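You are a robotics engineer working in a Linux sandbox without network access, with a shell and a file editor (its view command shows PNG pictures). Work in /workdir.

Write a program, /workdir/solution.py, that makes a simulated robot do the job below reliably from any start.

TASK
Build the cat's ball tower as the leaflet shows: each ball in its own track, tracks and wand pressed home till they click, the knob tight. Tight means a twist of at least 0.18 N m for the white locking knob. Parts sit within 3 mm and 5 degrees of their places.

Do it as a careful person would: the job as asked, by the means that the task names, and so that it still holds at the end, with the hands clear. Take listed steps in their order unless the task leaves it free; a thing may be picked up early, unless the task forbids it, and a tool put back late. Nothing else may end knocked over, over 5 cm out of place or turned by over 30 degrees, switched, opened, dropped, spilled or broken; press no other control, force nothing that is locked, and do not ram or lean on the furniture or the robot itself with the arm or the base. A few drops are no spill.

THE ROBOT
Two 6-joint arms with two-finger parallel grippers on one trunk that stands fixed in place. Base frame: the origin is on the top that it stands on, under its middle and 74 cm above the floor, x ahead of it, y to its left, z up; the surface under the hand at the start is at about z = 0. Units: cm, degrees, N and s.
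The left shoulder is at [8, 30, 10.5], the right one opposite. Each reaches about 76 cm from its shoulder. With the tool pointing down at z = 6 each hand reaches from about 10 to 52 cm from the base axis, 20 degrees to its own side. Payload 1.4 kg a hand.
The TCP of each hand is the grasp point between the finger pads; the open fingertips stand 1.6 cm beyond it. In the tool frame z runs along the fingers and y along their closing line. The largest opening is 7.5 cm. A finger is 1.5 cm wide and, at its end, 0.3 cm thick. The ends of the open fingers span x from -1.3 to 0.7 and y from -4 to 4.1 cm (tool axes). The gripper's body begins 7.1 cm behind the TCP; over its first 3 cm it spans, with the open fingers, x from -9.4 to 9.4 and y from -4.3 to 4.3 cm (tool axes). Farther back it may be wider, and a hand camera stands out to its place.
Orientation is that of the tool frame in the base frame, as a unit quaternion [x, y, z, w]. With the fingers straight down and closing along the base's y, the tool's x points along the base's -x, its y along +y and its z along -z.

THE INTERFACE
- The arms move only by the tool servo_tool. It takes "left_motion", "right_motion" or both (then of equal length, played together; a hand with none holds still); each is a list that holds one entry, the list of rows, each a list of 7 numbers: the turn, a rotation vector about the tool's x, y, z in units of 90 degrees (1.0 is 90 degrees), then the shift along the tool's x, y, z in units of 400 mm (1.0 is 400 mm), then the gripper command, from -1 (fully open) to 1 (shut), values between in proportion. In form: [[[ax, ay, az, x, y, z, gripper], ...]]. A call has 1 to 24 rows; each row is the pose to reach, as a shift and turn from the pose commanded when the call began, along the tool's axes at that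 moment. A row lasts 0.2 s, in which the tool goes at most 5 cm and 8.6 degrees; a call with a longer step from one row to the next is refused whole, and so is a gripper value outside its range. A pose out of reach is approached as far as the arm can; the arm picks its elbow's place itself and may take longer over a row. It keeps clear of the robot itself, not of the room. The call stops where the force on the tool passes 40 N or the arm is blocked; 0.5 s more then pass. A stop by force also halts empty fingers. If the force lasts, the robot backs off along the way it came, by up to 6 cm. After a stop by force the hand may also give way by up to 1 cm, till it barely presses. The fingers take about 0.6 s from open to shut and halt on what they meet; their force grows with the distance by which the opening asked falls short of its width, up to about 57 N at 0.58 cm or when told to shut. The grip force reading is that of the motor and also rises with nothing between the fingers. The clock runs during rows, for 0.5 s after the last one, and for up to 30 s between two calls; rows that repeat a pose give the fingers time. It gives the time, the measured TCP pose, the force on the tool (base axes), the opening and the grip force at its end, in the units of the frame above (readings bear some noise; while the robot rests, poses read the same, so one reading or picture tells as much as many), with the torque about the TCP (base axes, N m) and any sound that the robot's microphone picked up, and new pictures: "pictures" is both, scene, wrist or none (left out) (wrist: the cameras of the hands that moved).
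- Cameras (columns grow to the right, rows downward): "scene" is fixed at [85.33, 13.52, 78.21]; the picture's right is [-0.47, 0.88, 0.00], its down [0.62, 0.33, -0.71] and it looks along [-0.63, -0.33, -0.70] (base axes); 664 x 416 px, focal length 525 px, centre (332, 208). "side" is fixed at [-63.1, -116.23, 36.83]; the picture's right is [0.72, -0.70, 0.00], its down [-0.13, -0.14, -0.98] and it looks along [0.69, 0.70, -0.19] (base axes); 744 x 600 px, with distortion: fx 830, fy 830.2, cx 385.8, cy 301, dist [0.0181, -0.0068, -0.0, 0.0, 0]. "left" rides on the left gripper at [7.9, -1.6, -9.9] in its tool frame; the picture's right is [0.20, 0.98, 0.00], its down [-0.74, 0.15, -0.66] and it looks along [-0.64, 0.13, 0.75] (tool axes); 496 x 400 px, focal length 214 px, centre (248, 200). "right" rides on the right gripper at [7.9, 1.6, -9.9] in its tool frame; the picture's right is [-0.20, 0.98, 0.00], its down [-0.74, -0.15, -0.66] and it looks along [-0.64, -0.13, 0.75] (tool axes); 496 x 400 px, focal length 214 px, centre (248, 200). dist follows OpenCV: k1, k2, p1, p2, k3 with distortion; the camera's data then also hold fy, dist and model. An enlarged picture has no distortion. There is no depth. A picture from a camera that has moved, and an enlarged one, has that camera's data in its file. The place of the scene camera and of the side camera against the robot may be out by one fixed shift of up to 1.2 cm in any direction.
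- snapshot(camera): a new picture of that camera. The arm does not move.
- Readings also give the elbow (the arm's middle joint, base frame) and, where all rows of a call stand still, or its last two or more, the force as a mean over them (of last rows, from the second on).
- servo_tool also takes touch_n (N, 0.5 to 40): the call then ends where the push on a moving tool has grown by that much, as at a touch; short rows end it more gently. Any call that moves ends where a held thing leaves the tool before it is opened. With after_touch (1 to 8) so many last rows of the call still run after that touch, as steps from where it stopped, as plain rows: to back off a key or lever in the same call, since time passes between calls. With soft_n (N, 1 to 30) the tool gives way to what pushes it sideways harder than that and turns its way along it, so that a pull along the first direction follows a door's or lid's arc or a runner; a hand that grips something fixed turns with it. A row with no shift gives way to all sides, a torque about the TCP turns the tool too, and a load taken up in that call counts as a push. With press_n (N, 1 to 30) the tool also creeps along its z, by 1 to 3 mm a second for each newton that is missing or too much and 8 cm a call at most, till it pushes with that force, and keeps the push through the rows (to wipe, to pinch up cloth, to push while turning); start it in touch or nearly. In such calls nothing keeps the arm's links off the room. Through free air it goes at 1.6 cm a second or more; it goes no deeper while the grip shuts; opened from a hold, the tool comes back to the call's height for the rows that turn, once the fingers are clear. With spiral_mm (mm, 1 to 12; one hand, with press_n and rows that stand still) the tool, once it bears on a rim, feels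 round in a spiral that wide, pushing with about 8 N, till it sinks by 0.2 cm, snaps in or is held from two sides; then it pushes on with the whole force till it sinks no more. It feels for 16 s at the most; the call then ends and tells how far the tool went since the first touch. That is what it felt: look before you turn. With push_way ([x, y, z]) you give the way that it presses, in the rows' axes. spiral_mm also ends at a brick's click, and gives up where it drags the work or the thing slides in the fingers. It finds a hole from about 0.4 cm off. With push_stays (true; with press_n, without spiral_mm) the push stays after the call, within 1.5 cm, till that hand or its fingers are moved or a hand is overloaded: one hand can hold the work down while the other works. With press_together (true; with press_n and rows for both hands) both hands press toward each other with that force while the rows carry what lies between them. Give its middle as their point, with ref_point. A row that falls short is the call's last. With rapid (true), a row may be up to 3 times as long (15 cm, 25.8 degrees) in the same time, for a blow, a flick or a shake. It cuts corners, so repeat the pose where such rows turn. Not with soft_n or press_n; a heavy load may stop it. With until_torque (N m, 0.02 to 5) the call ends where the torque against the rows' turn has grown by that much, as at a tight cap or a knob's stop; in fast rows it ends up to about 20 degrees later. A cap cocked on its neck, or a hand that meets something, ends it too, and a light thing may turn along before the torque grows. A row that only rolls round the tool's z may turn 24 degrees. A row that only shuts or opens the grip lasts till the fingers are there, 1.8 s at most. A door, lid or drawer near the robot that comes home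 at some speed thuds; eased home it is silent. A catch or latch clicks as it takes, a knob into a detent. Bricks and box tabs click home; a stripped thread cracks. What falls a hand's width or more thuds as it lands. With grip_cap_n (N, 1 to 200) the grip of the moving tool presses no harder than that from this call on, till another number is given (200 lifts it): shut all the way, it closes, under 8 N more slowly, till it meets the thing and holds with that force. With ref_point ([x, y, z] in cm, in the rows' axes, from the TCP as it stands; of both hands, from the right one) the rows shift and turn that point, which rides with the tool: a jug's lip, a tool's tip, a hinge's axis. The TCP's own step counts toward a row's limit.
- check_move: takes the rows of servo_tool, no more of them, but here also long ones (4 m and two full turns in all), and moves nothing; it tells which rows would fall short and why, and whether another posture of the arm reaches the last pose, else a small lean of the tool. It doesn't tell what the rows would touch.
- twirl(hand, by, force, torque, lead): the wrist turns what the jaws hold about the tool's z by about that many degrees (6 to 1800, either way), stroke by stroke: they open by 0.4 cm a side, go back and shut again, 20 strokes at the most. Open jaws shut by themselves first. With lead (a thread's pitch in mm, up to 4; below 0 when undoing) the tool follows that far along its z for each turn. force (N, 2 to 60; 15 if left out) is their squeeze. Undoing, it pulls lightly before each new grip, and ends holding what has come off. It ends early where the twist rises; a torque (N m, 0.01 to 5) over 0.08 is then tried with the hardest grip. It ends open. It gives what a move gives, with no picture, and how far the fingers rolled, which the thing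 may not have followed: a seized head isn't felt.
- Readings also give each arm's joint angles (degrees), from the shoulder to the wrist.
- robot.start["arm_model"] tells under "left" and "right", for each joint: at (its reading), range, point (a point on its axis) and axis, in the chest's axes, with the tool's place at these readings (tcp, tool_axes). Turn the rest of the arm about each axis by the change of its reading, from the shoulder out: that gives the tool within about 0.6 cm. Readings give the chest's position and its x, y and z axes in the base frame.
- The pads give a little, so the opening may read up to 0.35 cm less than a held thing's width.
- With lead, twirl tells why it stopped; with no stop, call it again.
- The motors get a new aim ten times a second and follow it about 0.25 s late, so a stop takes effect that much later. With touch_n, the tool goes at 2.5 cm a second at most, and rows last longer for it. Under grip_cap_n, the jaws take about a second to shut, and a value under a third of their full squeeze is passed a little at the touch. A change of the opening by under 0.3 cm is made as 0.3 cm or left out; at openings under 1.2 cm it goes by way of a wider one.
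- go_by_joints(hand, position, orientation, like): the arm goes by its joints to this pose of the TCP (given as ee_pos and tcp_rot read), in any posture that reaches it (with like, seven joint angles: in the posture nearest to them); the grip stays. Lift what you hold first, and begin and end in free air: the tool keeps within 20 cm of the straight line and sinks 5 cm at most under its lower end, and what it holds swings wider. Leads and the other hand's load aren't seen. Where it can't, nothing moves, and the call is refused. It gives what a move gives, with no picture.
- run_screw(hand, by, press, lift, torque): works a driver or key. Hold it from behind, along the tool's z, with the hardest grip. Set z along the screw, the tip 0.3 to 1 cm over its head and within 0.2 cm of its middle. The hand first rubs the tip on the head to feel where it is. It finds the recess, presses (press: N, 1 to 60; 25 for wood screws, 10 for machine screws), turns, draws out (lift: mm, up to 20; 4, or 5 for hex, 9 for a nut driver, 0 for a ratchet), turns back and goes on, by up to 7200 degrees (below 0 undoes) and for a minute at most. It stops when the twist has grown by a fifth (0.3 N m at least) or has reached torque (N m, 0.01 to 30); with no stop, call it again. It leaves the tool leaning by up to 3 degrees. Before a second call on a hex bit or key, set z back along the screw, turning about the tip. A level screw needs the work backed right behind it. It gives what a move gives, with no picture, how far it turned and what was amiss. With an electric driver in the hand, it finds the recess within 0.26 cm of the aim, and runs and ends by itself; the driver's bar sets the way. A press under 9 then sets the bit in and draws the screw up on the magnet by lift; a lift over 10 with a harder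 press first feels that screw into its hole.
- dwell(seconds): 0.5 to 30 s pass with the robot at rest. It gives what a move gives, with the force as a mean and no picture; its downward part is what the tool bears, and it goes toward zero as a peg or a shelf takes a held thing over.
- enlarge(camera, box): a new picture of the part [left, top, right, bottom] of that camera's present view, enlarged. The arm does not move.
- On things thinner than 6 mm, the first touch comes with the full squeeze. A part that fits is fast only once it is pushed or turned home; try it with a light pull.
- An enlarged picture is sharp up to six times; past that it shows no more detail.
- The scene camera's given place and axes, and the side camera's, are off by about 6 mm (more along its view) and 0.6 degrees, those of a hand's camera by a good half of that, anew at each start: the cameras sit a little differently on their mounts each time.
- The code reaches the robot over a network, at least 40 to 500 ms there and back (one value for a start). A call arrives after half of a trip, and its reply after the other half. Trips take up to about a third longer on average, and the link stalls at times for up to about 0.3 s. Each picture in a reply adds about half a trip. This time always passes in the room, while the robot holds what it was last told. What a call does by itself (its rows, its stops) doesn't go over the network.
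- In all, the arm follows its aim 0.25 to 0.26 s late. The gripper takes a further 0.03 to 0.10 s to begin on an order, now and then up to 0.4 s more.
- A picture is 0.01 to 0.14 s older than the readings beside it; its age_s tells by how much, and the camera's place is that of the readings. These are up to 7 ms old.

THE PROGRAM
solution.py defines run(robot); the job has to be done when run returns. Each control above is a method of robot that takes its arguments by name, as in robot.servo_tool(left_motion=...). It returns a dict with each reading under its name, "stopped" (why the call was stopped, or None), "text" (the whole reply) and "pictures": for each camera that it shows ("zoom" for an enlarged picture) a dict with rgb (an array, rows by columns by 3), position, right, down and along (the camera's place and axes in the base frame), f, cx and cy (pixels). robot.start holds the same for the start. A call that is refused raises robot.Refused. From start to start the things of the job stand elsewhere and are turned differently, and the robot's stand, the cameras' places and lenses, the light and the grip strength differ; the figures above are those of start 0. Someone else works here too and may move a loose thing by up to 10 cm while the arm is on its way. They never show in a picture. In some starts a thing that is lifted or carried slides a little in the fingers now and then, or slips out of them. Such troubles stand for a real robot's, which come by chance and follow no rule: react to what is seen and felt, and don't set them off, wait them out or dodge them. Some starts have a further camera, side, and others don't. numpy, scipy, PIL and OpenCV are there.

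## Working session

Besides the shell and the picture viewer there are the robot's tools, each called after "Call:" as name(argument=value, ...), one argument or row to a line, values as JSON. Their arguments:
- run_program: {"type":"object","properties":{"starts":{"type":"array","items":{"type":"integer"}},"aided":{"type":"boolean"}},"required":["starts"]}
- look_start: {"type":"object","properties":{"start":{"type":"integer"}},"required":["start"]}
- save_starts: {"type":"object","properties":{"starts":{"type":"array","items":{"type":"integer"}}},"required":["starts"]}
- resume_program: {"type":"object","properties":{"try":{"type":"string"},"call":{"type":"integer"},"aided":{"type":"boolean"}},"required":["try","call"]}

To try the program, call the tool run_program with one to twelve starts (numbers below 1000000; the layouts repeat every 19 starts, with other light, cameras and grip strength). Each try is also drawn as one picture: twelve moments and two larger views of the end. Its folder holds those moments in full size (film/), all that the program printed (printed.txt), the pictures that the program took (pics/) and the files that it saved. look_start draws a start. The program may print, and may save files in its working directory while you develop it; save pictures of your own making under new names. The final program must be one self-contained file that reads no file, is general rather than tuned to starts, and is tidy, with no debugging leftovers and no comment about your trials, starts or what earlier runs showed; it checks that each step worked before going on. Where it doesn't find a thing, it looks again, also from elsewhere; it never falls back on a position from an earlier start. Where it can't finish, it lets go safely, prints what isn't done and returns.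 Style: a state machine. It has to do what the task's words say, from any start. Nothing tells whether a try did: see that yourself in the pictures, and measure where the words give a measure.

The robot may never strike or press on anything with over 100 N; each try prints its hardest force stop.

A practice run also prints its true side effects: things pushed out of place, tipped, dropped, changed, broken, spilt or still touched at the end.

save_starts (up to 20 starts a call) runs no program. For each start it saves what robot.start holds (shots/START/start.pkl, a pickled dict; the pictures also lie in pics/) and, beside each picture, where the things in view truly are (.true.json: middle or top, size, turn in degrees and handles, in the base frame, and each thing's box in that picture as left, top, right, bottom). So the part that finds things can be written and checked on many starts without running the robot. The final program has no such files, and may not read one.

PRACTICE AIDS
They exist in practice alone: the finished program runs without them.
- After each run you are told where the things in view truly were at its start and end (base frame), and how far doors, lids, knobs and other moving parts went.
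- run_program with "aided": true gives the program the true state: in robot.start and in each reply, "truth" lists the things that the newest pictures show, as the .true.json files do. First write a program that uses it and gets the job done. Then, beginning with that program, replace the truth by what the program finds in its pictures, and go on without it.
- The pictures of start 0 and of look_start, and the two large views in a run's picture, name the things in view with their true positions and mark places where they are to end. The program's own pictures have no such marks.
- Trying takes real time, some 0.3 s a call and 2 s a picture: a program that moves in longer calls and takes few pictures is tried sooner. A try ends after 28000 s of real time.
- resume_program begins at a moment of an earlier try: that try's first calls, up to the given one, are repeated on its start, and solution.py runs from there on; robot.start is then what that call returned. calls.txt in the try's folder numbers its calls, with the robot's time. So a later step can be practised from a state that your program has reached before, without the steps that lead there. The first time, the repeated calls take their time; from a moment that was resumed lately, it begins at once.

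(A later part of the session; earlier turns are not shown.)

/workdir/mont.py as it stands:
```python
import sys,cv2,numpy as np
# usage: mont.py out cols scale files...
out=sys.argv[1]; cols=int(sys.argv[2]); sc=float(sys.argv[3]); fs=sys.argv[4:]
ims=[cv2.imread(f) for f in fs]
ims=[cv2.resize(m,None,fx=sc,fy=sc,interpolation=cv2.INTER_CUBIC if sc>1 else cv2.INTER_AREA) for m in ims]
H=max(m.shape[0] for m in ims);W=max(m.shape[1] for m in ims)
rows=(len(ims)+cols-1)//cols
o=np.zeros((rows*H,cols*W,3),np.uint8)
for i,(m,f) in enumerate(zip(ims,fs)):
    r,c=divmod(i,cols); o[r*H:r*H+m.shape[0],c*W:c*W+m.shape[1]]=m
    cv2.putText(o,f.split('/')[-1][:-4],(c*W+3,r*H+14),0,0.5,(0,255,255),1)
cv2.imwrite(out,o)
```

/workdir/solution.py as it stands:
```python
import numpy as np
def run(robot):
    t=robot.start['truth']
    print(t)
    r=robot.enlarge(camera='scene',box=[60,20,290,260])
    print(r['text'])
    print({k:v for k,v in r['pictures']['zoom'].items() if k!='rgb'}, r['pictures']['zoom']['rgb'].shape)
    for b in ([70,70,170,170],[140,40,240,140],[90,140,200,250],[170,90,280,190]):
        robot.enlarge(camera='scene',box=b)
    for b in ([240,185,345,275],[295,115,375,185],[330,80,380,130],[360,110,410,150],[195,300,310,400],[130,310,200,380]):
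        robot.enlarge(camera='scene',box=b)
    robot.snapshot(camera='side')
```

View /tmp/a.png

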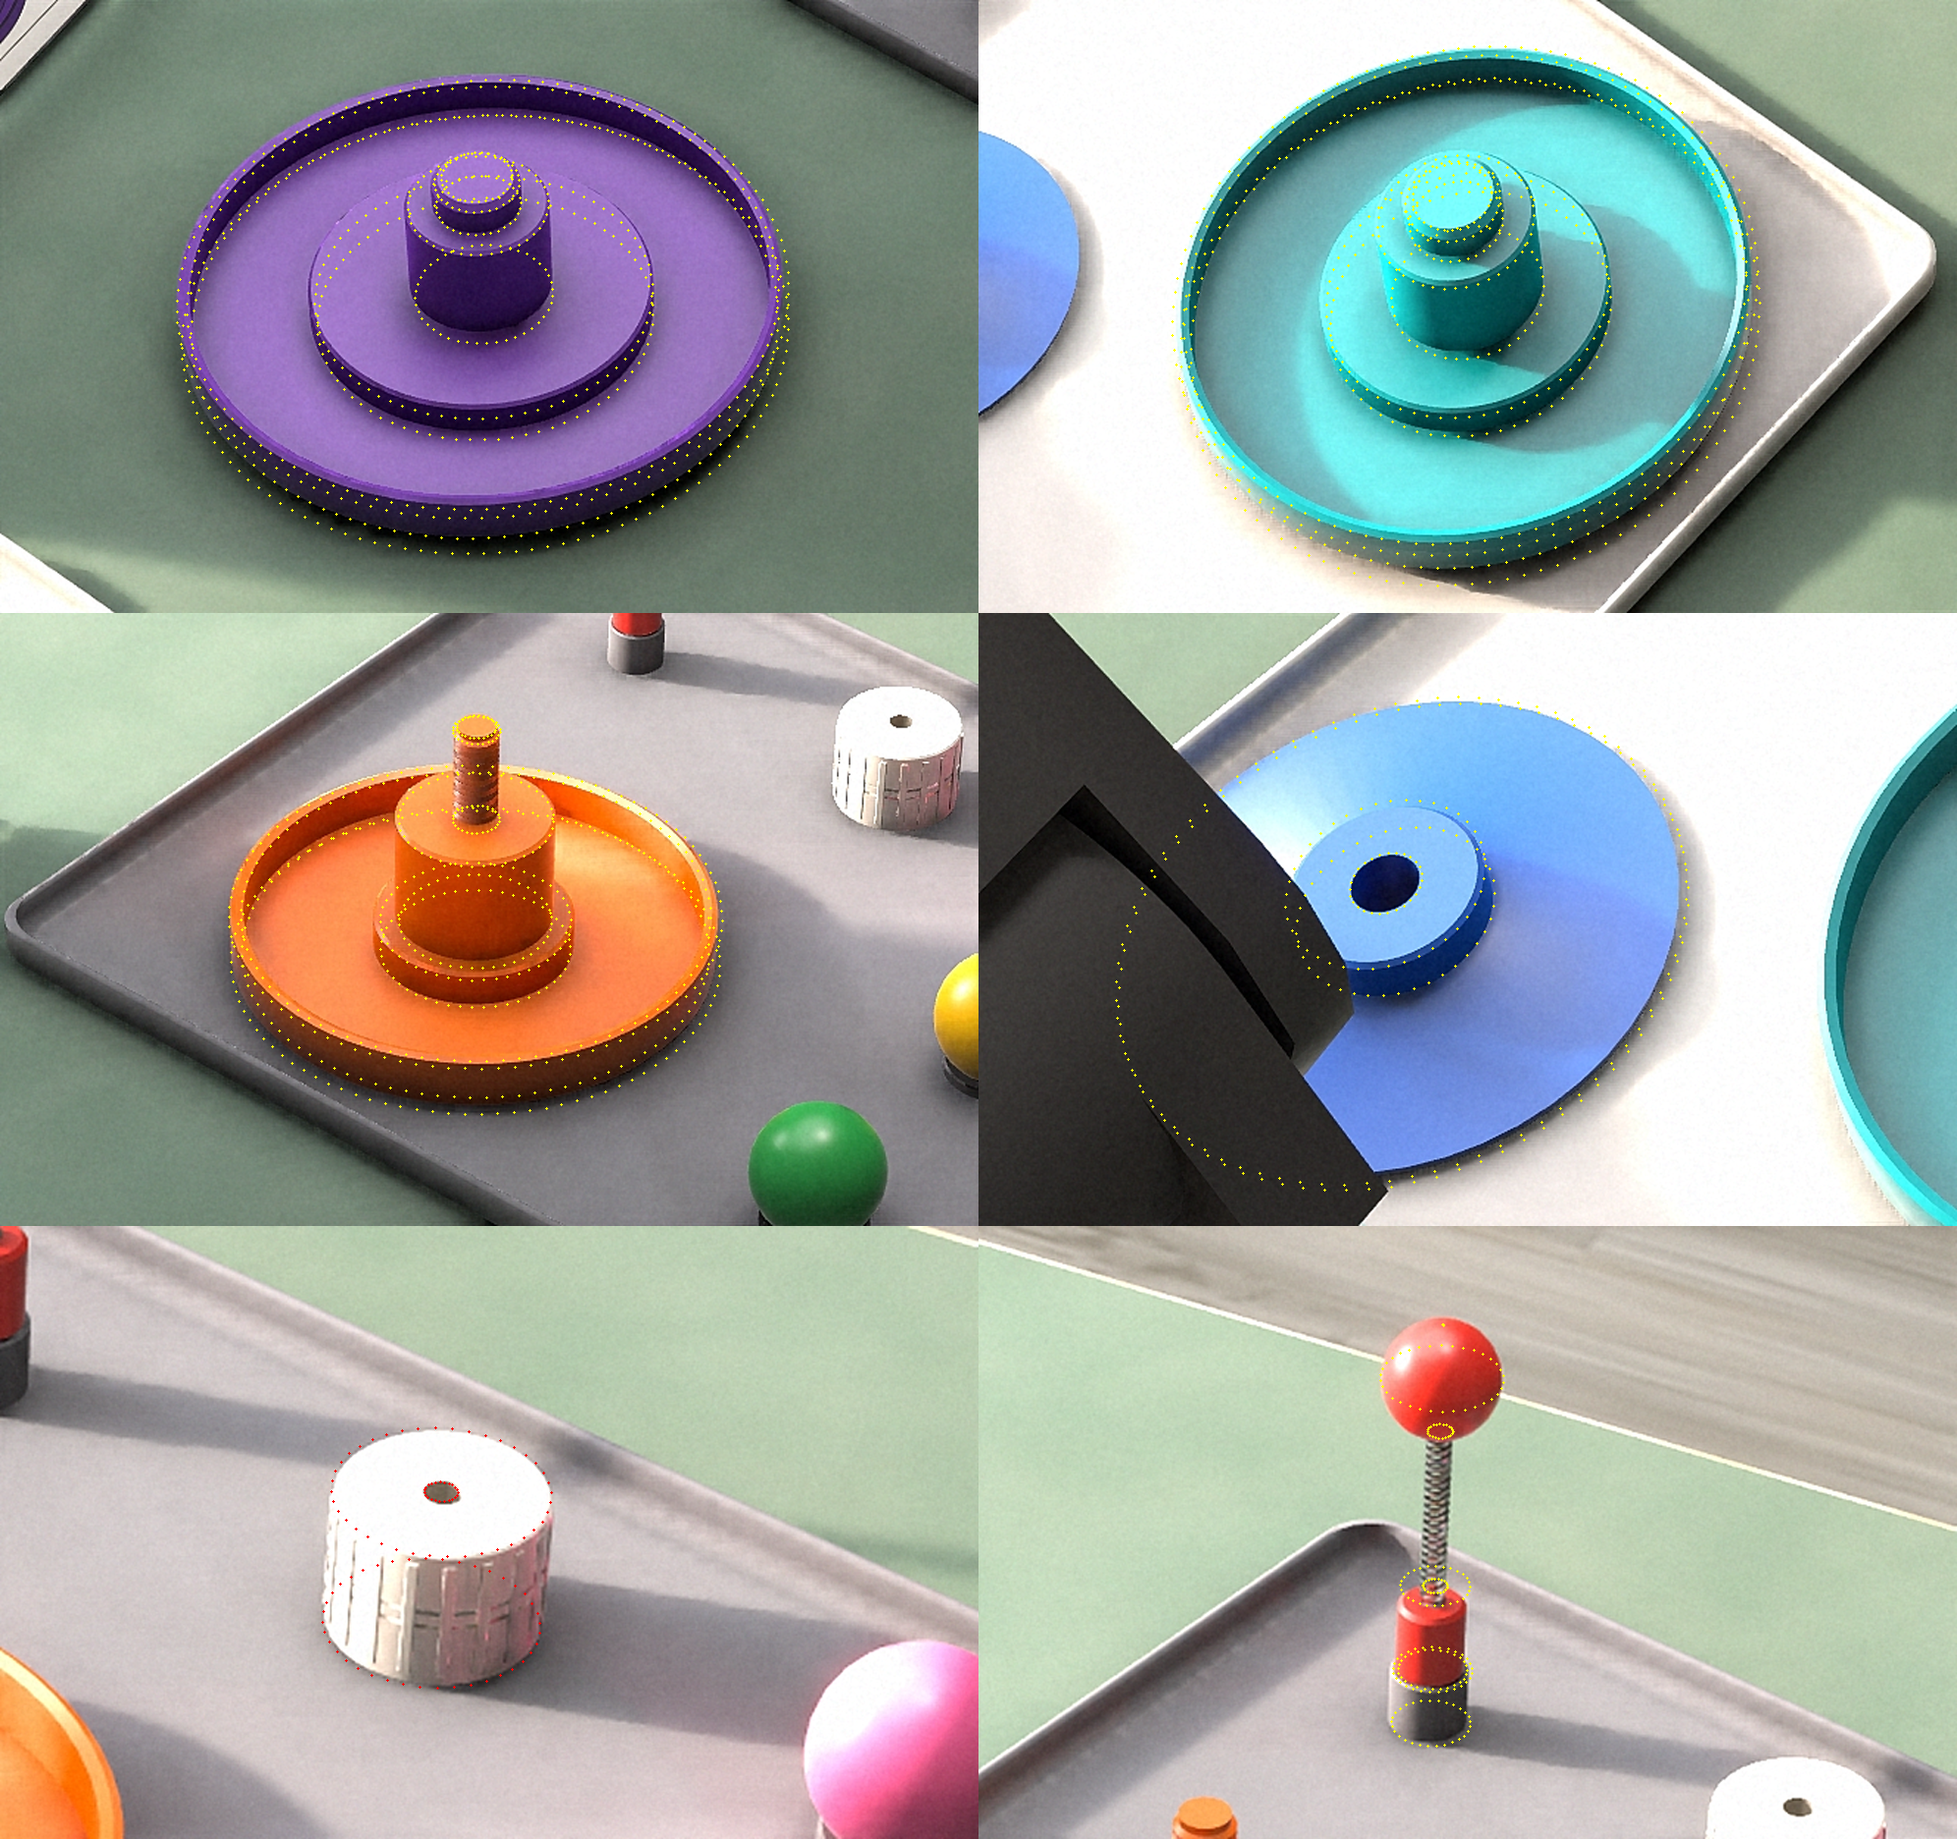

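```bash
cd /workdir/dev; cat > lib0.py <<'EOF'
import numpy as np, pickle
from scipy.spatial.transform import Rotation as Rot
np.set_printoptions(precision=2,suppress=True,linewidth=160)
def T_(R,p):
    T=np.eye(4);T[:3,:3]=R;T[:3,3]=p;return T
def inv(T):
    return T_(T[:3,:3].T,-T[:3,:3].T@T[:3,3])
def rv(v): return Rot.from_rotvec(v).as_matrix()
def logR(R): return Rot.from_matrix(R).as_rotvec()
DOWN=np.diag([-1.,1,-1])
def toolR(az,tilt=0,roll=0,side=0):
    d=np.radians
    return rv([0,0,d(az)])@rv([0,-d(tilt),0])@rv([d(side),0,0])@DOWN@rv([0,0,d(roll)])
class Kin:
    def __init__(s,start,hand):
        m=start['arm_model'][hand]; s.idx=[0,1,3,4,5,6]
        s.at=np.array(m['at'])[s.idx]; s.rng=np.array(m['range'])[s.idx]
        c=np.array(start['chest position'])
        s.pt=np.array(m['point'])[s.idx]+c; s.ax=np.array(m['axis'])[s.idx]
        s.ax/=np.linalg.norm(s.ax,axis=1)[:,None]
        R=np.array(m['tool_axes']).T; u,_,vt=np.linalg.svd(R)
        s.T0=T_(u@vt,np.array(m['tcp'])+c); s.base=s.pt[0,:2]
    def fk(s,q,jac=False):
        T=np.eye(4);P=[];A=[]
        for i in range(6):
            P.append(T[:3,:3]@s.pt[i]+T[:3,3]);A.append(T[:3,:3]@s.ax[i])
            R=rv(s.ax[i]*np.radians(q[i]-s.at[i])); T=T@T_(R,s.pt[i]-R@s.pt[i])
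        T=T@s.T0
        if jac:
            A=np.array(A);P=np.array(P)
            return T,np.vstack([np.cross(A,T[:3,3]-P).T,A.T])
        return T
    def az(s,p): return np.degrees(np.arctan2(p[1]-s.base[1],p[0]-s.base[0]))
    def pose(s,p,tilt=0,roll=0,side=0): return T_(toolR(s.az(p),tilt,roll,side),p)
class Bot:
    def __init__(s,robot):
        s.r=robot; s.last=robot.start; s.log=[]; s.grip={'left':-1,'right':-1}; s.n=0
        s.kin={h:Kin(robot.start,h) for h in('left','right')} if 'arm_model' in robot.start else None
        s.cmd={h:s.pose(h) for h in('left','right')}
    def call(s,name,tag='',**k):
        r=getattr(s.r,name)(**k); s.n+=1
        if 'left_ee_pos' in r or 'right_ee_pos' in r: s.last={**s.last,**r}
        s.log.append(dict(n=s.n,name=name,tag=tag,args=k,rep={a:b for a,b in r.items() if a!='pictures'},state={a:b for a,b in s.last.items() if a not in('pictures','text','truth')},cmd={h:s.cmd[h].copy() for h in s.cmd}))
        return r
    def save(s): pickle.dump(s.log,open('log.pkl','wb'))
    def pose(s,h): return T_(Rot.from_quat(s.last[h+'_tcp_rot']).as_matrix(),s.last[h+'_ee_pos'])
    def q(s,h): return np.array(s.last[h+'_joint angles'])[[0,1,3,4,5,6]]
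    def rows(s,h,Ts,T0,grip=None):
        if grip is not None: s.grip[h]=grip
        out=[]
        for T in Ts:
            D=inv(T0)@T; out.append([float(v) for v in np.r_[logR(D[:3,:3])/(np.pi/2),D[:3,3]/40,s.grip[h]]])
        return out
    def path(s,h,A,B,step=3,astep=6,nmin=1):
        b=s.kin[h].base
        def cyl(T):
            d=T[:2,3]-b; a=np.arctan2(d[1],d[0]); return np.hypot(*d),a,T[2,3],rv([0,0,-a])@T[:3,:3]
        r0,a0,z0,R0=cyl(A);r1,a1,z1,R1=cyl(B); w=logR(R0.T@R1)
        L=np.sqrt((r1-r0)**2+(max(r0,r1)*(a1-a0))**2+(z1-z0)**2)
        n=int(max(nmin,np.ceil(L/step),np.ceil(np.degrees(np.linalg.norm(w)+abs(a1-a0))/astep)))
        out=[]
        for t in np.arange(1,n+1)/n:
            r,a,z=r0+t*(r1-r0),a0+t*(a1-a0),z0+t*(z1-z0)
            out.append(T_(rv([0,0,a])@R0@rv(w*t),[b[0]+r*np.cos(a),b[1]+r*np.sin(a),z]))
        return out
    def go(s,h,B,step=3,grip=None,hold=0,tag='',meas=True,nmin=1,**k):
        A=s.pose(h) if meas else s.cmd[h]
        Ts=s.path(h,A,B,step,nmin=nmin)+[B]*hold
        while Ts:
            part,Ts=Ts[:24],Ts[24:]
            s.cmd[h]=s.cmd[h]@inv(A)@part[-1]
            r=s.call('servo_tool',tag,**{h+'_motion':[s.rows(h,part,A,grip)]},**(k if not Ts else {a:b for a,b in k.items() if a!='pictures'}))
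            A=part[-1]
            if r['stopped']: print('STOP',r['stopped']); break
        return r
    def show(s,h,tag='',B=None):
        P=s.pose(h); C=s.cmd[h]
        print(s.n,tag,'t',s.last['clock'],'p',P[:3,3],'q',s.q(h),'meas-cmd',P[:3,3]-C[:3,3],np.degrees(logR(P[:3,:3]@C[:3,:3].T)),'F',s.last[h+'_ft_force'],'M',s.last[h+'_moment'],'gap',s.last[h+'_finger_gap'],s.last[h+'_grasp_force'])
def project(p,X):
    c=(np.asarray(X,float)-p['position'])@np.array([p['right'],p['down'],p['along']]).T
    return np.stack([p['f']*c[...,0]/c[...,2]+p['cx'],p['f']*c[...,1]/c[...,2]+p['cy']],-1)
def boxof(p,c,r,h,m=1.15):
    a=np.linspace(0,6.28,24)
    X=np.vstack([np.c_[c[0]+r*m*np.cos(a),c[1]+r*m*np.sin(a),0*a],[[c[0],c[1],h*m+1]]])
    u=project(p,X); H,W=p['rgb'].shape[:2]
    lo=np.clip(u.min(0),0,[W-20,H-20]);hi=np.clip(u.max(0),lo+19,[W-1,H-1])
    return [int(lo[0]),int(lo[1]),int(hi[0]),int(hi[1])]
EOF
cat > e1.py <<'EOF'
def run(robot):
    b=Bot(robot); h='right'; K=b.kin[h]
    tr={t['name']:np.array(t['centre']) for t in robot.start['truth']}
    foot=tr['purple track foot']
    def look(name,r,H,c=None):
        p=b.call('snapshot',camera=h)['pictures'][h]
        b.call('enlarge',name,camera=h,box=boxof(p,tr[name],r,H))
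    side=robot.start['pictures']['side']
    def at(p,tilt=0,roll=0,sd=0,meas=False):
        r=b.go(h,K.pose(np.array(p,float),tilt,roll,sd),meas=meas); b.show(h,str((p,tilt,roll,sd))); return r
    p=b.pose(h)[:3,3]
    r=at([p[0],p[1],15],8); print(r['text'])
    at([20,-45,16],5)
    at([foot[0],foot[1],15]); look('purple track foot',8.85,6)
    at([foot[0],foot[1],10]); look('purple track foot',8.85,6)
    at([foot[0]-5,foot[1],15]); look('purple track foot',8.85,6)
    at([foot[0]-5,foot[1],15],0,45); look('purple track foot',8.85,6)
    at([foot[0]-5,foot[1],15],0,-45); look('purple track foot',8.85,6)
    at([foot[0]-5,foot[1],15],20); look('purple track foot',8.85,6)
    at([foot[0]-5,foot[1]+8,15],0,0,-15); look('purple track foot',8.85,6)
    at([foot[0]-5,foot[1]-8,15],0,0,15); look('purple track foot',8.85,6)
    at([foot[0]-5,foot[1],15]); look('purple track foot',8.85,6)
    c=np.array([foot[0]-5,foot[1],15.])
    for ax in range(3):
        for d in [.1]*4+[.2]*3+[-.1]*4+[-.2]*3:
            c[ax]+=d; at(c.round(2).tolist())
    at([foot[0]-2,foot[1],19]); look('purple track foot',8.85,6)
    at([foot[0]-2,foot[1],22],15); look('purple track foot',8.85,6)
    for name,r,H,z in(('teal track',7.65,6,12),('blue track cover',5.2,2.2,10),('orange track',6.45,7.8,13),('white locking knob',3,3,9),('green track ball',3,4,9)):
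        c=tr[name]; rr=np.hypot(*(c[:2]-K.base)); tilt=max(0,(rr-40)*2)
        d=(c[:2]-K.base)/rr
        at([*(c[:2]-3*d),16],tilt+8)
        at([*(c[:2]-3*d),z],tilt); look(name,r,H)
        at([*(c[:2]-3*d),16],tilt+8)
    at([20,-30,16],5)
    for name,r,H in(('teal track',7.65,6),('blue track cover',5.2,2.2),('orange track',6.45,7.8),('white locking knob',3,3),('red teaser wand',3,10),('purple track foot',8.85,6)):
        b.call('enlarge',name,camera='side',box=boxof(side,tr[name],r,H))
    b.save()
EOF
cat lib0.py e1.py > ../solution.py
```

```text
(no output)
```

Call:
run_program(
  starts=[18],
  aided=true,
)

```text
start 18: the program crashed; ended at 65 s after 54 calls; force stops 0; side effects: none; picture: runs/003_start18/film.png
truly, at the start (base frame, cm): purple track foot middle [29.8, -23.1, 3.0], turned 140.0 degrees; yellow track ball middle [19.9, -51.5, 2.2], turned -101.0 degrees; pink track ball middle [18.4, -59.4, 2.2], turned -101.0 degrees; green track ball middle [21.5, -43.7, 2.2], turned -101.0 degrees; blue track cover middle [35.5, 10.8, 1.3], turned -101.0 degrees; teal track middle [21.1, 3.9, 3.2], turned -101.0 degrees; orange track middle [34.1, -49.2, 4.1], turned -101.0 degrees; white locking knob middle [27.2, -61.1, 1.7], turned -101.0 degrees; red teaser wand middle [36.4, -63.5, 5.2], turned -101.0 degrees; purple t-shirt middle [59.2, 23.8, 4.4], its own corners (two of the hem, then the upper outer ends) [[49.8, 23.0, 0.3], [60.2, 25.6, 0.2], [51.1, 10.9, 1.2], [52.3, 29.7, 0.1]], the middle of its top edge [70.2, 20.6, 0.5], 12% lying open; grey ball tray middle [29.2, -53.4, 0.9], turned -101.0 degrees; white track tray middle [26.7, 6.4, 0.6], turned -101.0 degrees
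truly, at the end (base frame, cm): purple track foot middle [29.8, -23.1, 3.0], turned 140.0 degrees; yellow track ball middle [19.9, -51.5, 2.2], turned -101.0 degrees; pink track ball middle [18.4, -59.4, 2.2], turned -101.0 degrees; green track ball middle [21.5, -43.7, 2.2], turned -101.0 degrees; blue track cover middle [35.5, 10.8, 1.3], turned -101.0 degrees; teal track middle [21.1, 3.9, 3.2], turned -101.0 degrees; orange track middle [34.1, -49.2, 4.1], turned -101.0 degrees; white locking knob middle [27.2, -61.1, 1.7], turned -101.0 degrees; red teaser wand middle [36.4, -63.5, 5.2], turned -101.0 degrees; purple t-shirt middle [59.2, 23.8, 4.4], its own corners (two of the hem, then the upper outer ends) [[49.8, 23.0, 0.3], [60.2, 25.6, 0.2], [51.1, 10.9, 1.2], [52.3, 29.7, 0.1]], the middle of its top edge [70.2, 20.6, 0.5], 12% lying open; white track tray middle [26.7, 6.4, 0.6], turned -101.0 degrees; ball tower leaflet middle [57.7, -27.2, 13.3], turned -88.0 degrees; grey ball tray middle [29.2, -53.4, 0.9], turned -101.0 degrees
s-cmd [-0.05 -0.17 -0.14] [ 0.27  0.99 -0.32] F [0.4, -2.3, -0.5] M [0.04, 0.03, 0.06] gap 7.5 0.0
50 ([24.8, -22.1, 15.0], 0, 0, 0) t 60.4 p [ 24.68 -22.33  14.85] q [ 21.9  -4.8 104.   81.6  89.4  -0.4] meas-cmd [-0.11 -0.23 -0.15] [ 0.27  0.99 -0.48] F [1.2, -1.6, -1.1] M [0.05, 0.01, 0.07] gap 7.5 0.1
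51 ([24.8, -22.2, 15.0], 0, 0, 0) t 61.5 p [ 24.68 -22.31  14.85] q [ 22.   -4.8 104.   81.6  89.4  -0.4] meas-cmd [-0.13 -0.11 -0.15] [ 0.27  0.99 -0.12] F [0.1, -2.4, -0.4] M [0.02, 0.04, 0.03] gap 7.5 0.0
52 ([24.8, -22.3, 15.0], 0, 0, 0) t 62.5 p [ 24.68 -22.33  14.86] q [ 21.9  -4.8 104.   81.6  89.4  -0.4] meas-cmd [-0.15 -0.04 -0.14] [0.27 0.99 0.12] F [-0.2, 0.1, -0.4] M [0.08, 0.02, 0.0] gap 7.5 0.0
53 ([24.8, -22.4, 15.0], 0, 0, 0) t 63.5 p [ 24.72 -22.38  14.85] q [ 21.8  -4.8 104.   81.6  89.4  -0.4] meas-cmd [-0.15  0.01 -0.15] [0.3  0.87 0.04] F [0.7, 0.1, 0.3] M [0.03, 0.08, 0.05] gap 7.5 0.0
54 ([24.8, -22.5, 15.0], 0, 0, 0) t 64.5 p [ 24.72 -22.38  14.85] q [ 21.8  -4.8 104.   81.6  89.4  -0.4] meas-cmd [-0.22  0.14 -0.15] [0.3  0.87 0.24] F [1.2, 1.1, 0.7] M [0.05, 0.1, 0.02] gap 7.5 0.1
Traceback (most recent call last):
  File "solution.py", line 113, in run
    c[ax]+=d; at(c.round(2).tolist())
              ~~^^^^^^^^^^^^^^^^^^^^^
  File "solution.py", line 97, in at
    r=b.go(h,K.pose(np.array(p,float),tilt,roll,sd),meas=meas); b.show(h,str((p,tilt,roll,sd))); return r
  File "solution.py", line 72, in go
    r=s.call('servo_tool',tag,**{h+'_motion':[s.rows(h,part,A,grip)]},**(k if not Ts else {a:b for a,b in k.items() if a!='pictures'}))
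                                              ~~~~~~^^^^^^^^^^^^^^^
  File "solution.py", line 52, in rows
    D=inv(T0)@T; out.append([float(v) for v in np.r_[logR(D[:3,:3])/(np.pi/2),D[:3,3]/40,s.grip[h]]])
                                                     ~~~~^^^^^^^^^^
  File "solution.py", line 9, in logR
    def logR(R): return Rot.from_matrix(R).as_rotvec()
                        ~~~~~~~~~~~~~~~^^^
  File "scipy/spatial/transform/_rotation.pyx", line 1143, in scipy.spatial.transform._rotation.Rotation.from_matrix
ValueError: Non-positive determinant (left-handed or null coordinate frame) in rotation matrix 0: [[ 0.16  1.32 -0.01]
 [ 1.4  11.69 -0.13]
 [-0.02 -0.13  0.  ]].
```

```bash
cd /workdir; head -52 runs/003_start18/printed.txt | cut -c1-230; sed -i 's/s.cmd\[h\]=s.cmd\[h\]@inv(A)@part\[-1\]/C=s.cmd[h]@np.linalg.inv(A)@part[-1]; s.cmd[h]=T_(rv(logR(C[:3,:3])),C[:3,3])/' dev/lib0.py; python3 mont.py /tmp/a.png 4 1 $(ls runs/003_start18/pics/0[0-1]*{right,zoom}.png | sort | sed -n 2,13p)
```

```text
1 ([np.float64(8.34), np.float64(-64.2), 15], 8, 0, 0) t 3.7 p [  8.59 -63.56  14.22] q [-85.6  19.   77.6  77.6  89.5  -2. ] meas-cmd [ 0.25  0.64 -0.78] [ 2.32 -0.12  2.49] F [0.5, 1.8, -3.2] M [0.09, -0.08, 0.08] gap 7.5 0.1
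clock: 3.7
left_ee_pos: [39.76, 29.41, 11.34]
left_tcp_rot: [-0.003, 1.0, -0.007, -0.004]
left_ft_force: [-0.1, -0.6, -0.8]
left_moment: [0.0, 0.02, -0.01]
left_finger_gap: 7.5
left_grasp_force: 0.0
left_joint angles: [0.5, 25.0, 0.0, 76.7, 78.8, 89.2, 0.9]
left_elbow: [19.19, 29.91, 34.41]
right_ee_pos: [8.59, -63.56, 14.22]
right_tcp_rot: [0.666, 0.745, -0.031, 0.039]
right_ft_force: [0.5, 1.8, -3.2]
right_moment: [0.09, -0.08, 0.08]
right_finger_gap: 7.5
right_grasp_force: 0.1
right_joint angles: [-85.6, 19.0, 0.0, 77.6, 77.6, 89.5, -2.0]
right_elbow: [6.81, -40.6, 35.49]
right joints allow a turn about the tool's z of: [120.0, -120.0]
chest position: [-0.02, 0.01, 10.5]
chest axes: [[1.0, 0.0, 0.0], [0.0, 1.0, 0.0], [0.0, 0.0, 1.0]]
2 ([20, -45, 16], 5, 0, 0) t 6.5 p [ 20.45 -45.56  16.06] q [-47.4  -8.2 103.3  79.1  89.4  -0.8] meas-cmd [ 0.45 -0.56  0.06] [-0.23 -0.89  0.37] F [1.9, -4.9, 3.5] M [-0.06, -0.1, 0.09] gap 7.5 0.0
3 ([np.float64(29.8), np.float64(-23.1), 15], 0, 0, 0) t 9.7 p [ 29.68 -23.02  14.95] q [16.   3.7 95.1 80.6 89.2 -0.6] meas-cmd [-0.12  0.08 -0.05] [ 0.97 -0.33  0.44] F [-6.3, -1.9, -4.1] M [0.04, -0.06, 0.13] gap 7.5 0.0
6 ([np.float64(29.8), np.float64(-23.1), 10], 0, 0, 0) t 11.9 p [ 29.21 -23.15  10.61] q [ 16.    3.8 105.1  71.7  89.2  -0.6] meas-cmd [-0.59 -0.05  0.61] [0.58 0.78 0.42] F [-0.2, 0.3, 2.3] M [0.07, 0.12, 0.09] gap 7.5 0.0
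9 ([np.float64(24.8), np.float64(-23.1), 15], 0, 0, 0) t 14.5 p [ 25.06 -23.03  14.47] q [ 19.6  -5.4 105.3  80.1  89.2  -0.6] meas-cmd [ 0.26  0.07 -0.53] [0.77 0.25 0.04] F [2.2, -1.8, -0.1] M [0.06, -0.07, 0.07] gap 7.5 0.1
12 ([np.float64(24.8), np.float64(-23.1), 15], 0, 45, 0) t 18.0 p [ 25.31 -22.75  14.98] q [ 13.1  -7.2 105.7  81.   89.5  35.3] meas-cmd [ 0.51  0.35 -0.02] [ 0.73 -0.4   2.74] F [4.0, 2.7, 2.2] M [0.1, -0.02, 0.1] gap 7.5 0.0
15 ([np.float64(24.8), np.float64(-23.1), 15], 0, -45, 0) t 22.8 p [ 25.29 -22.79  14.8 ] q [ 27.1  -6.8 105.7  81.   89.4 -35.4] meas-cmd [ 0.49  0.31 -0.2 ] [ 0.64  0.27 -2.69] F [6.0, 1.4, 2.2] M [0.1, -0.03, -0.09] gap 7.5 0.1
18 ([np.float64(24.8), np.float64(-23.1), 15], 20, 0, 0) t 26.5 p [ 24.58 -22.92  15.2 ] q [ 20.7 -23.7 116.8  67.8  89.3  -2. ] meas-cmd [-0.22  0.18  0.2 ] [-0.3   0.81  2.7 ] F [2.1, 1.9, 4.1] M [0.02, 0.1, 0.1] gap 7.5 0.1
21 ([np.float64(24.8), np.float64(-15.100000000000001), 15], 0, 0, -15) t 29.9 p [ 24.57 -15.1   14.62] q [ 46.7   2.8  97.9  80.6 103.5   8.1] meas-cmd [-0.23 -0.   -0.38] [1.57 0.46 0.42] F [-2.4, -4.5, -4.6] M [0.13, 0.04, 0.07
24 ([np.float64(24.8), np.float64(-31.1), 15], 0, 0, 15) t 34.1 p [ 25.57 -31.47  14.9 ] q [-13.2  -5.7 105.6  82.1  77.   -9.3] meas-cmd [ 0.77 -0.37 -0.1 ] [-1.9  -0.1  -0.69] F [6.4, -0.9, 2.8] M [-0.12, -0.05, -0.08] gap 7.5 0
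27 ([np.float64(24.8), np.float64(-23.1), 15], 0, 0, 0) t 37.4 p [ 24.02 -23.14  14.63] q [ 19.8  -6.  105.7  82.   88.6  -1. ] meas-cmd [-0.78 -0.04 -0.37] [0.79 2.12 0.65] F [-1.4, -1.9, -4.3] M [0.08, 0.09, 0.11] gap 7.5 0.0
30 ([24.9, -23.1, 15.0], 0, 0, 0) t 39.4 p [ 24.17 -23.24  14.71] q [ 19.8  -6.  105.5  82.   89.1  -0.6] meas-cmd [-0.73 -0.14 -0.29] [0.4  1.7  0.38] F [-2.7, -2.3, -4.0] M [0.08, 0.09, 0.06] gap 7.5 0.1
31 ([25.0, -23.1, 15.0], 0, 0, 0) t 40.5 p [ 24.21 -23.22  14.75] q [ 19.8  -5.9 105.4  82.   89.1  -0.6] meas-cmd [-0.79 -0.12 -0.25] [0.4  1.7  0.48] F [-3.5, -2.9, -4.5] M [0.08, 0.05, 0.03] gap 7.5 0.0
32 ([25.1, -23.1, 15.0], 0, 0, 0) t 41.5 p [ 24.26 -23.21  14.76] q [ 19.8  -5.9 105.4  81.9  89.1  -0.6] meas-cmd [-0.84 -0.11 -0.24] [0.42 1.59 0.58] F [-3.9, -2.4, -3.9] M [0.06, 0.08, 0.04] gap 7.5 0.0
33 ([25.2, -23.1, 15.0], 0, 0, 0) t 42.5 p [ 24.43 -23.18  14.83] q [ 19.8  -5.7 104.9  81.9  89.2  -0.6] meas-cmd [-0.77 -0.08 -0.17] [0.35 1.34 0.56] F [-5.0, -3.2, -3.5] M [0.07, 0.09, 0.05] gap 7.5 0.0
34 ([25.4, -23.1, 15.0], 0, 0, 0) t 43.5 p [ 24.57 -23.19  14.8 ] q [ 19.6  -5.4 104.8  81.8  89.3  -0.5] meas-cmd [-0.83 -0.09 -0.2 ] [0.35 1.34 0.63] F [-4.1, -1.7, -3.8] M [0.1, 0.09, 0.1] gap 7.5 0.0
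35 ([25.6, -23.1, 15.0], 0, 0, 0) t 44.6 p [ 24.77 -23.13  14.87] q [ 19.5  -5.1 104.3  81.8  89.3  -0.6] meas-cmd [-0.83 -0.03 -0.13] [0.28 1.09 0.8 ] F [-5.2, -0.9, -4.5] M [0.04, 0.07, 0.11] gap 7.5 0.0
36 ([25.8, -23.1, 15.0], 0, 0, 0) t 45.7 p [ 24.95 -23.11  14.84] q [ 19.5  -4.7 104.   81.7  89.3  -0.6] meas-cmd [-0.85 -0.01 -0.16] [0.26 1.21 0.98] F [-6.2, -1.1, -5.0] M [0.04, 0.09, 0.03] gap 7.5 0.1
37 ([25.7, -23.1, 15.0], 0, 0, 0) t 46.7 p [ 24.96 -23.1   14.84] q [ 19.5  -4.7 104.   81.7  89.3  -0.6] meas-cmd [-0.74 -0.   -0.16] [0.26 1.21 0.89] F [-4.9, -1.2, -3.5] M [0.04, 0.14, 0.05] gap 7.5 0.1
38 ([25.6, -23.1, 15.0], 0, 0, 0) t 47.8 p [ 24.96 -23.08  14.85] q [ 19.5  -4.7 103.9  81.7  89.3  -0.5] meas-cmd [-0.64  0.02 -0.15] [0.26 1.21 0.8 ] F [-3.1, -1.6, -2.0] M [0.11, 0.1, 0.11] gap 7.5 0.0
39 ([25.5, -23.1, 15.0], 0, 0, 0) t 48.8 p [ 24.96 -23.08  14.86] q [ 19.5  -4.7 103.9  81.7  89.3  -0.5] meas-cmd [-0.54  0.02 -0.14] [0.28 1.09 0.71] F [-2.9, -0.1, -2.0] M [0.09, 0.07, 0.02] gap 7.5 0.1
40 ([25.4, -23.1, 15.0], 0, 0, 0) t 49.9 p [ 24.94 -23.06  14.86] q [ 19.6  -4.7 103.9  81.7  89.3  -0.5] meas-cmd [-0.46  0.04 -0.14] [0.28 1.09 0.63] F [-1.0, -0.3, -0.7] M [0.06, 0.1, 0.08] gap 7.5 0.1
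41 ([25.2, -23.1, 15.0], 0, 0, 0) t 51.0 p [ 24.94 -23.04  14.86] q [ 19.7  -4.7 103.9  81.7  89.3  -0.5] meas-cmd [-0.26  0.06 -0.14] [0.28 1.1  0.45] F [-0.7, -0.4, -0.1] M [0.03, 0.08, 0.09] gap 7.5 0.0
42 ([25.0, -23.1, 15.0], 0, 0, 0) t 52.0 p [ 24.98 -22.98  14.87] q [ 19.8  -4.8 103.9  81.6  89.3  -0.4] meas-cmd [-0.02  0.12 -0.13] [0.43 0.89 0.26] F [4.9, 0.1, 2.2] M [0.06, 0.11, 0.06] gap 7.5 0.0
43 ([24.8, -23.1, 15.0], 0, 0, 0) t 53.1 p [ 24.97 -22.98  14.87] q [ 19.9  -4.8 103.9  81.6  89.4  -0.4] meas-cmd [ 0.17  0.12 -0.13] [0.31 0.87 0.17] F [5.3, -0.7, 2.7] M [0.09, 0.08, 0.09] gap 7.5 0.0
44 ([24.8, -23.0, 15.0], 0, 0, 0) t 54.1 p [ 24.96 -22.98  14.87] q [ 19.9  -4.8 104.   81.6  89.4  -0.4] meas-cmd [ 0.16  0.02 -0.13] [ 0.29  0.98 -0.09] F [4.3, -1.4, 1.9] M [0.08, 0.05, 0.06] gap 7.5 0.0
45 ([24.8, -22.9, 15.0], 0, 0, 0) t 55.2 p [ 24.94 -22.92  14.85] q [ 20.2  -4.8 104.   81.6  89.4  -0.4] meas-cmd [ 0.14 -0.02 -0.15] [ 0.29  0.98 -0.14] F [4.1, -1.1, 2.0] M [0.06, 0.05, 0.07] gap 7.5 0.0
46 ([24.8, -22.8, 15.0], 0, 0, 0) t 56.2 p [ 24.93 -22.89  14.85] q [ 20.2  -4.8 104.   81.6  89.4  -0.4] meas-cmd [ 0.13 -0.09 -0.15] [ 0.28  0.98 -0.29] F [3.6, -1.4, 0.5] M [0.03, 0.05, 0.04] gap 7.5 0.1
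47 ([24.8, -22.7, 15.0], 0, 0, 0) t 57.3 p [ 24.89 -22.83  14.86] q [ 20.3  -4.8 104.   81.6  89.4  -0.4] meas-cmd [ 0.09 -0.13 -0.14] [ 0.28  0.98 -0.33] F [1.9, -1.5, 0.0] M [0.02, 0.01, 0.01] gap 7.5 0.2
48 ([24.8, -22.5, 15.0], 0, 0, 0) t 58.4 p [ 24.82 -22.67  14.85] q [ 20.9  -4.8 104.   81.6  89.4  -0.4] meas-cmd [ 0.02 -0.17 -0.15] [ 0.28  0.99 -0.38] F [1.9, -1.1, -0.1] M [0.05, 0.02, -0.03] gap 7.5 0.0
49 ([24.8, -22.3, 15.0], 0, 0, 0) t 59.4 p [ 24.75 -22.47  14.86] q [ 21.5  -4.8 104.   81.6  89.4  -0.4] meas-cmd [-0.05 -0.17 -0.14] [ 0.27  0.99 -0.32] F [0.4, -2.3, -0.5] M [0.04, 0.03, 0.06] gap 7.5 0.0
50 ([24.8, -22.1, 15.0], 0, 0, 0) t 60.4 p [ 24.68 -22.33  14.85] q [ 21.9  -4.8 104.   81.6  89.4  -0.4] meas-cmd [-0.11 -0.23 -0.15] [ 0.27  0.99 -0.48] F [1.2, -1.6, -1.1] M [0.05, 0.01, 0.07] gap 7.5 0.1
```

View /tmp/a.png

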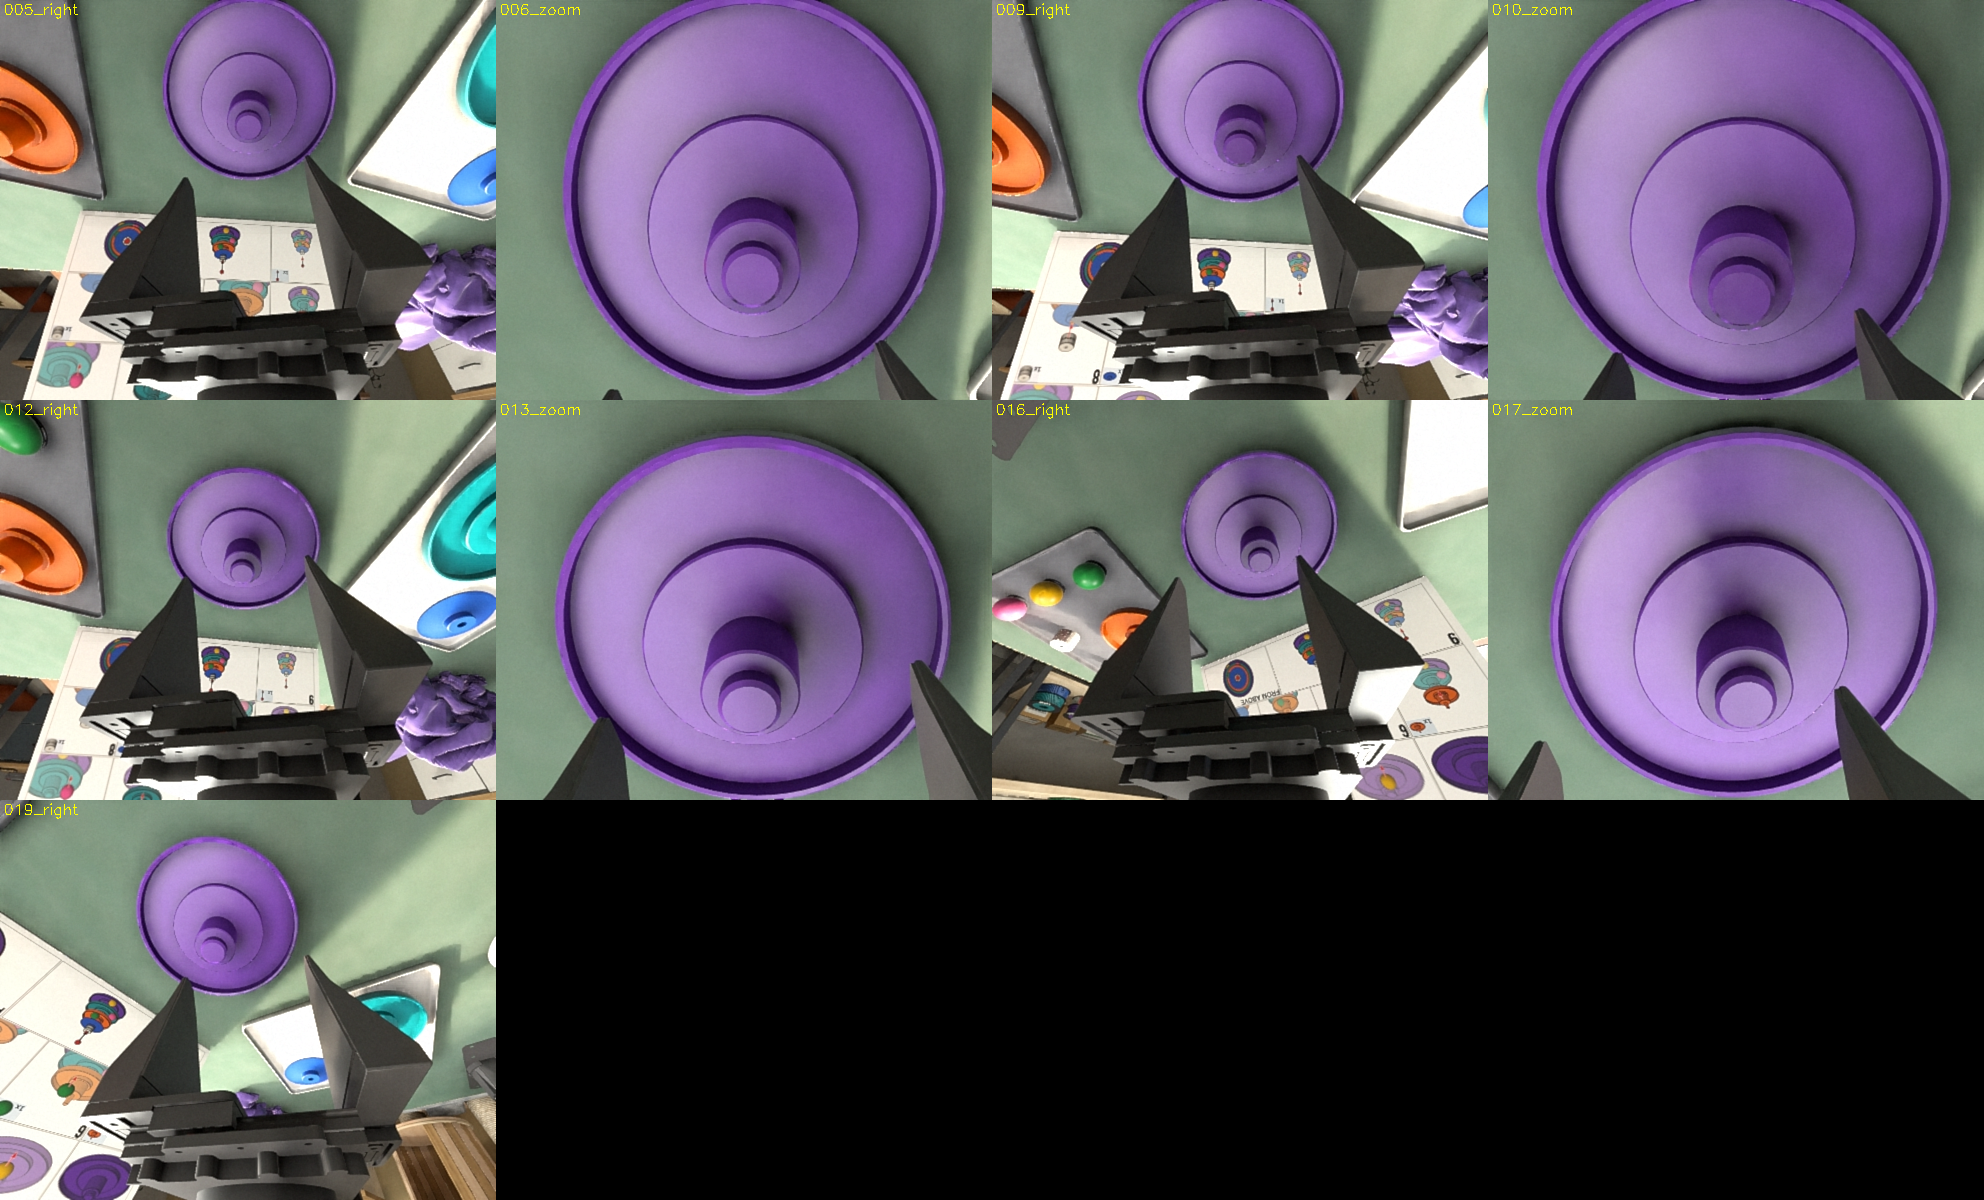

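```bash
cd /workdir/dev; cat > e2.py <<'EOF'
def run(robot):
    b=Bot(robot); h='right'; K=b.kin[h]
    tr={t['name']:np.array(t['centre']) for t in robot.start['truth']}
    foot=tr['purple track foot']
    def look(name,r,H,c=None):
        p=b.call('snapshot',camera=h)['pictures'][h]
        b.call('enlarge',name,camera=h,box=boxof(p,tr[name],r,H))
    side=robot.start['pictures']['side']
    def at(p,tilt=0,roll=0,sd=0,meas=False):
        r=b.go(h,K.pose(np.array(p,float),tilt,roll,sd),meas=meas); b.show(h,str((np.round(p,1),tilt,roll,sd))); return r
    p=b.pose(h)[:3,3]
    r=at([p[0],p[1],15],8)
    at([20,-45,16],5)
    F=('purple track foot',8.85,6)
    for dx,dy,z,t,ro,sd in[(-3,0,15,0,0,0),(-3,0,10,0,0,0),(-5,0,15,0,60,0),(-5,0,15,0,-60,0),(-5,0,15,20,0,0),(-5,0,12,35,0,0),(-5,8,15,0,0,-15),(-5,-8,15,0,0,15),(-8,0,15,0,0,0),(-2,0,19,0,0,0),(-2,0,22,15,0,0),(0,0,12,-10,0,0),(-3,0,15,0,0,0)]:
        at([foot[0]+dx,foot[1]+dy,z],t,ro,sd); look(*F)
    for name,r,H,z in(('teal track',7.65,6,12),('blue track cover',5.2,2.2,10),('orange track',6.45,7.8,13),('white locking knob',3,3,9),('green track ball',3,4,9)):
        c=tr[name]; rr=np.hypot(*(c[:2]-K.base)); tilt=max(0,(rr-40)*2)
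        d=(c[:2]-K.base)/rr
        at([*(c[:2]-3*d),16],tilt+8); look(name,r,H)
        at([*(c[:2]-3*d),z],tilt); look(name,r,H)
        at([*(c[:2]-8*d),z],tilt+25); look(name,r,H)
        if 'knob' in name: look('red teaser wand',3,10)
        at([*(c[:2]-3*d),16],tilt+8)
    at([20,-30,16],5)
    for name,r,H in(('teal track',7.65,6),('blue track cover',5.2,2.2),('orange track',6.45,7.8),('white locking knob',3,3),('red teaser wand',3,10),('purple track foot',8.85,6)):
        b.call('enlarge',name,camera='side',box=boxof(side,tr[name],r,H))
    b.save()
EOF
cat lib0.py e2.py > ../solution.py
```

```text
(no output)
```

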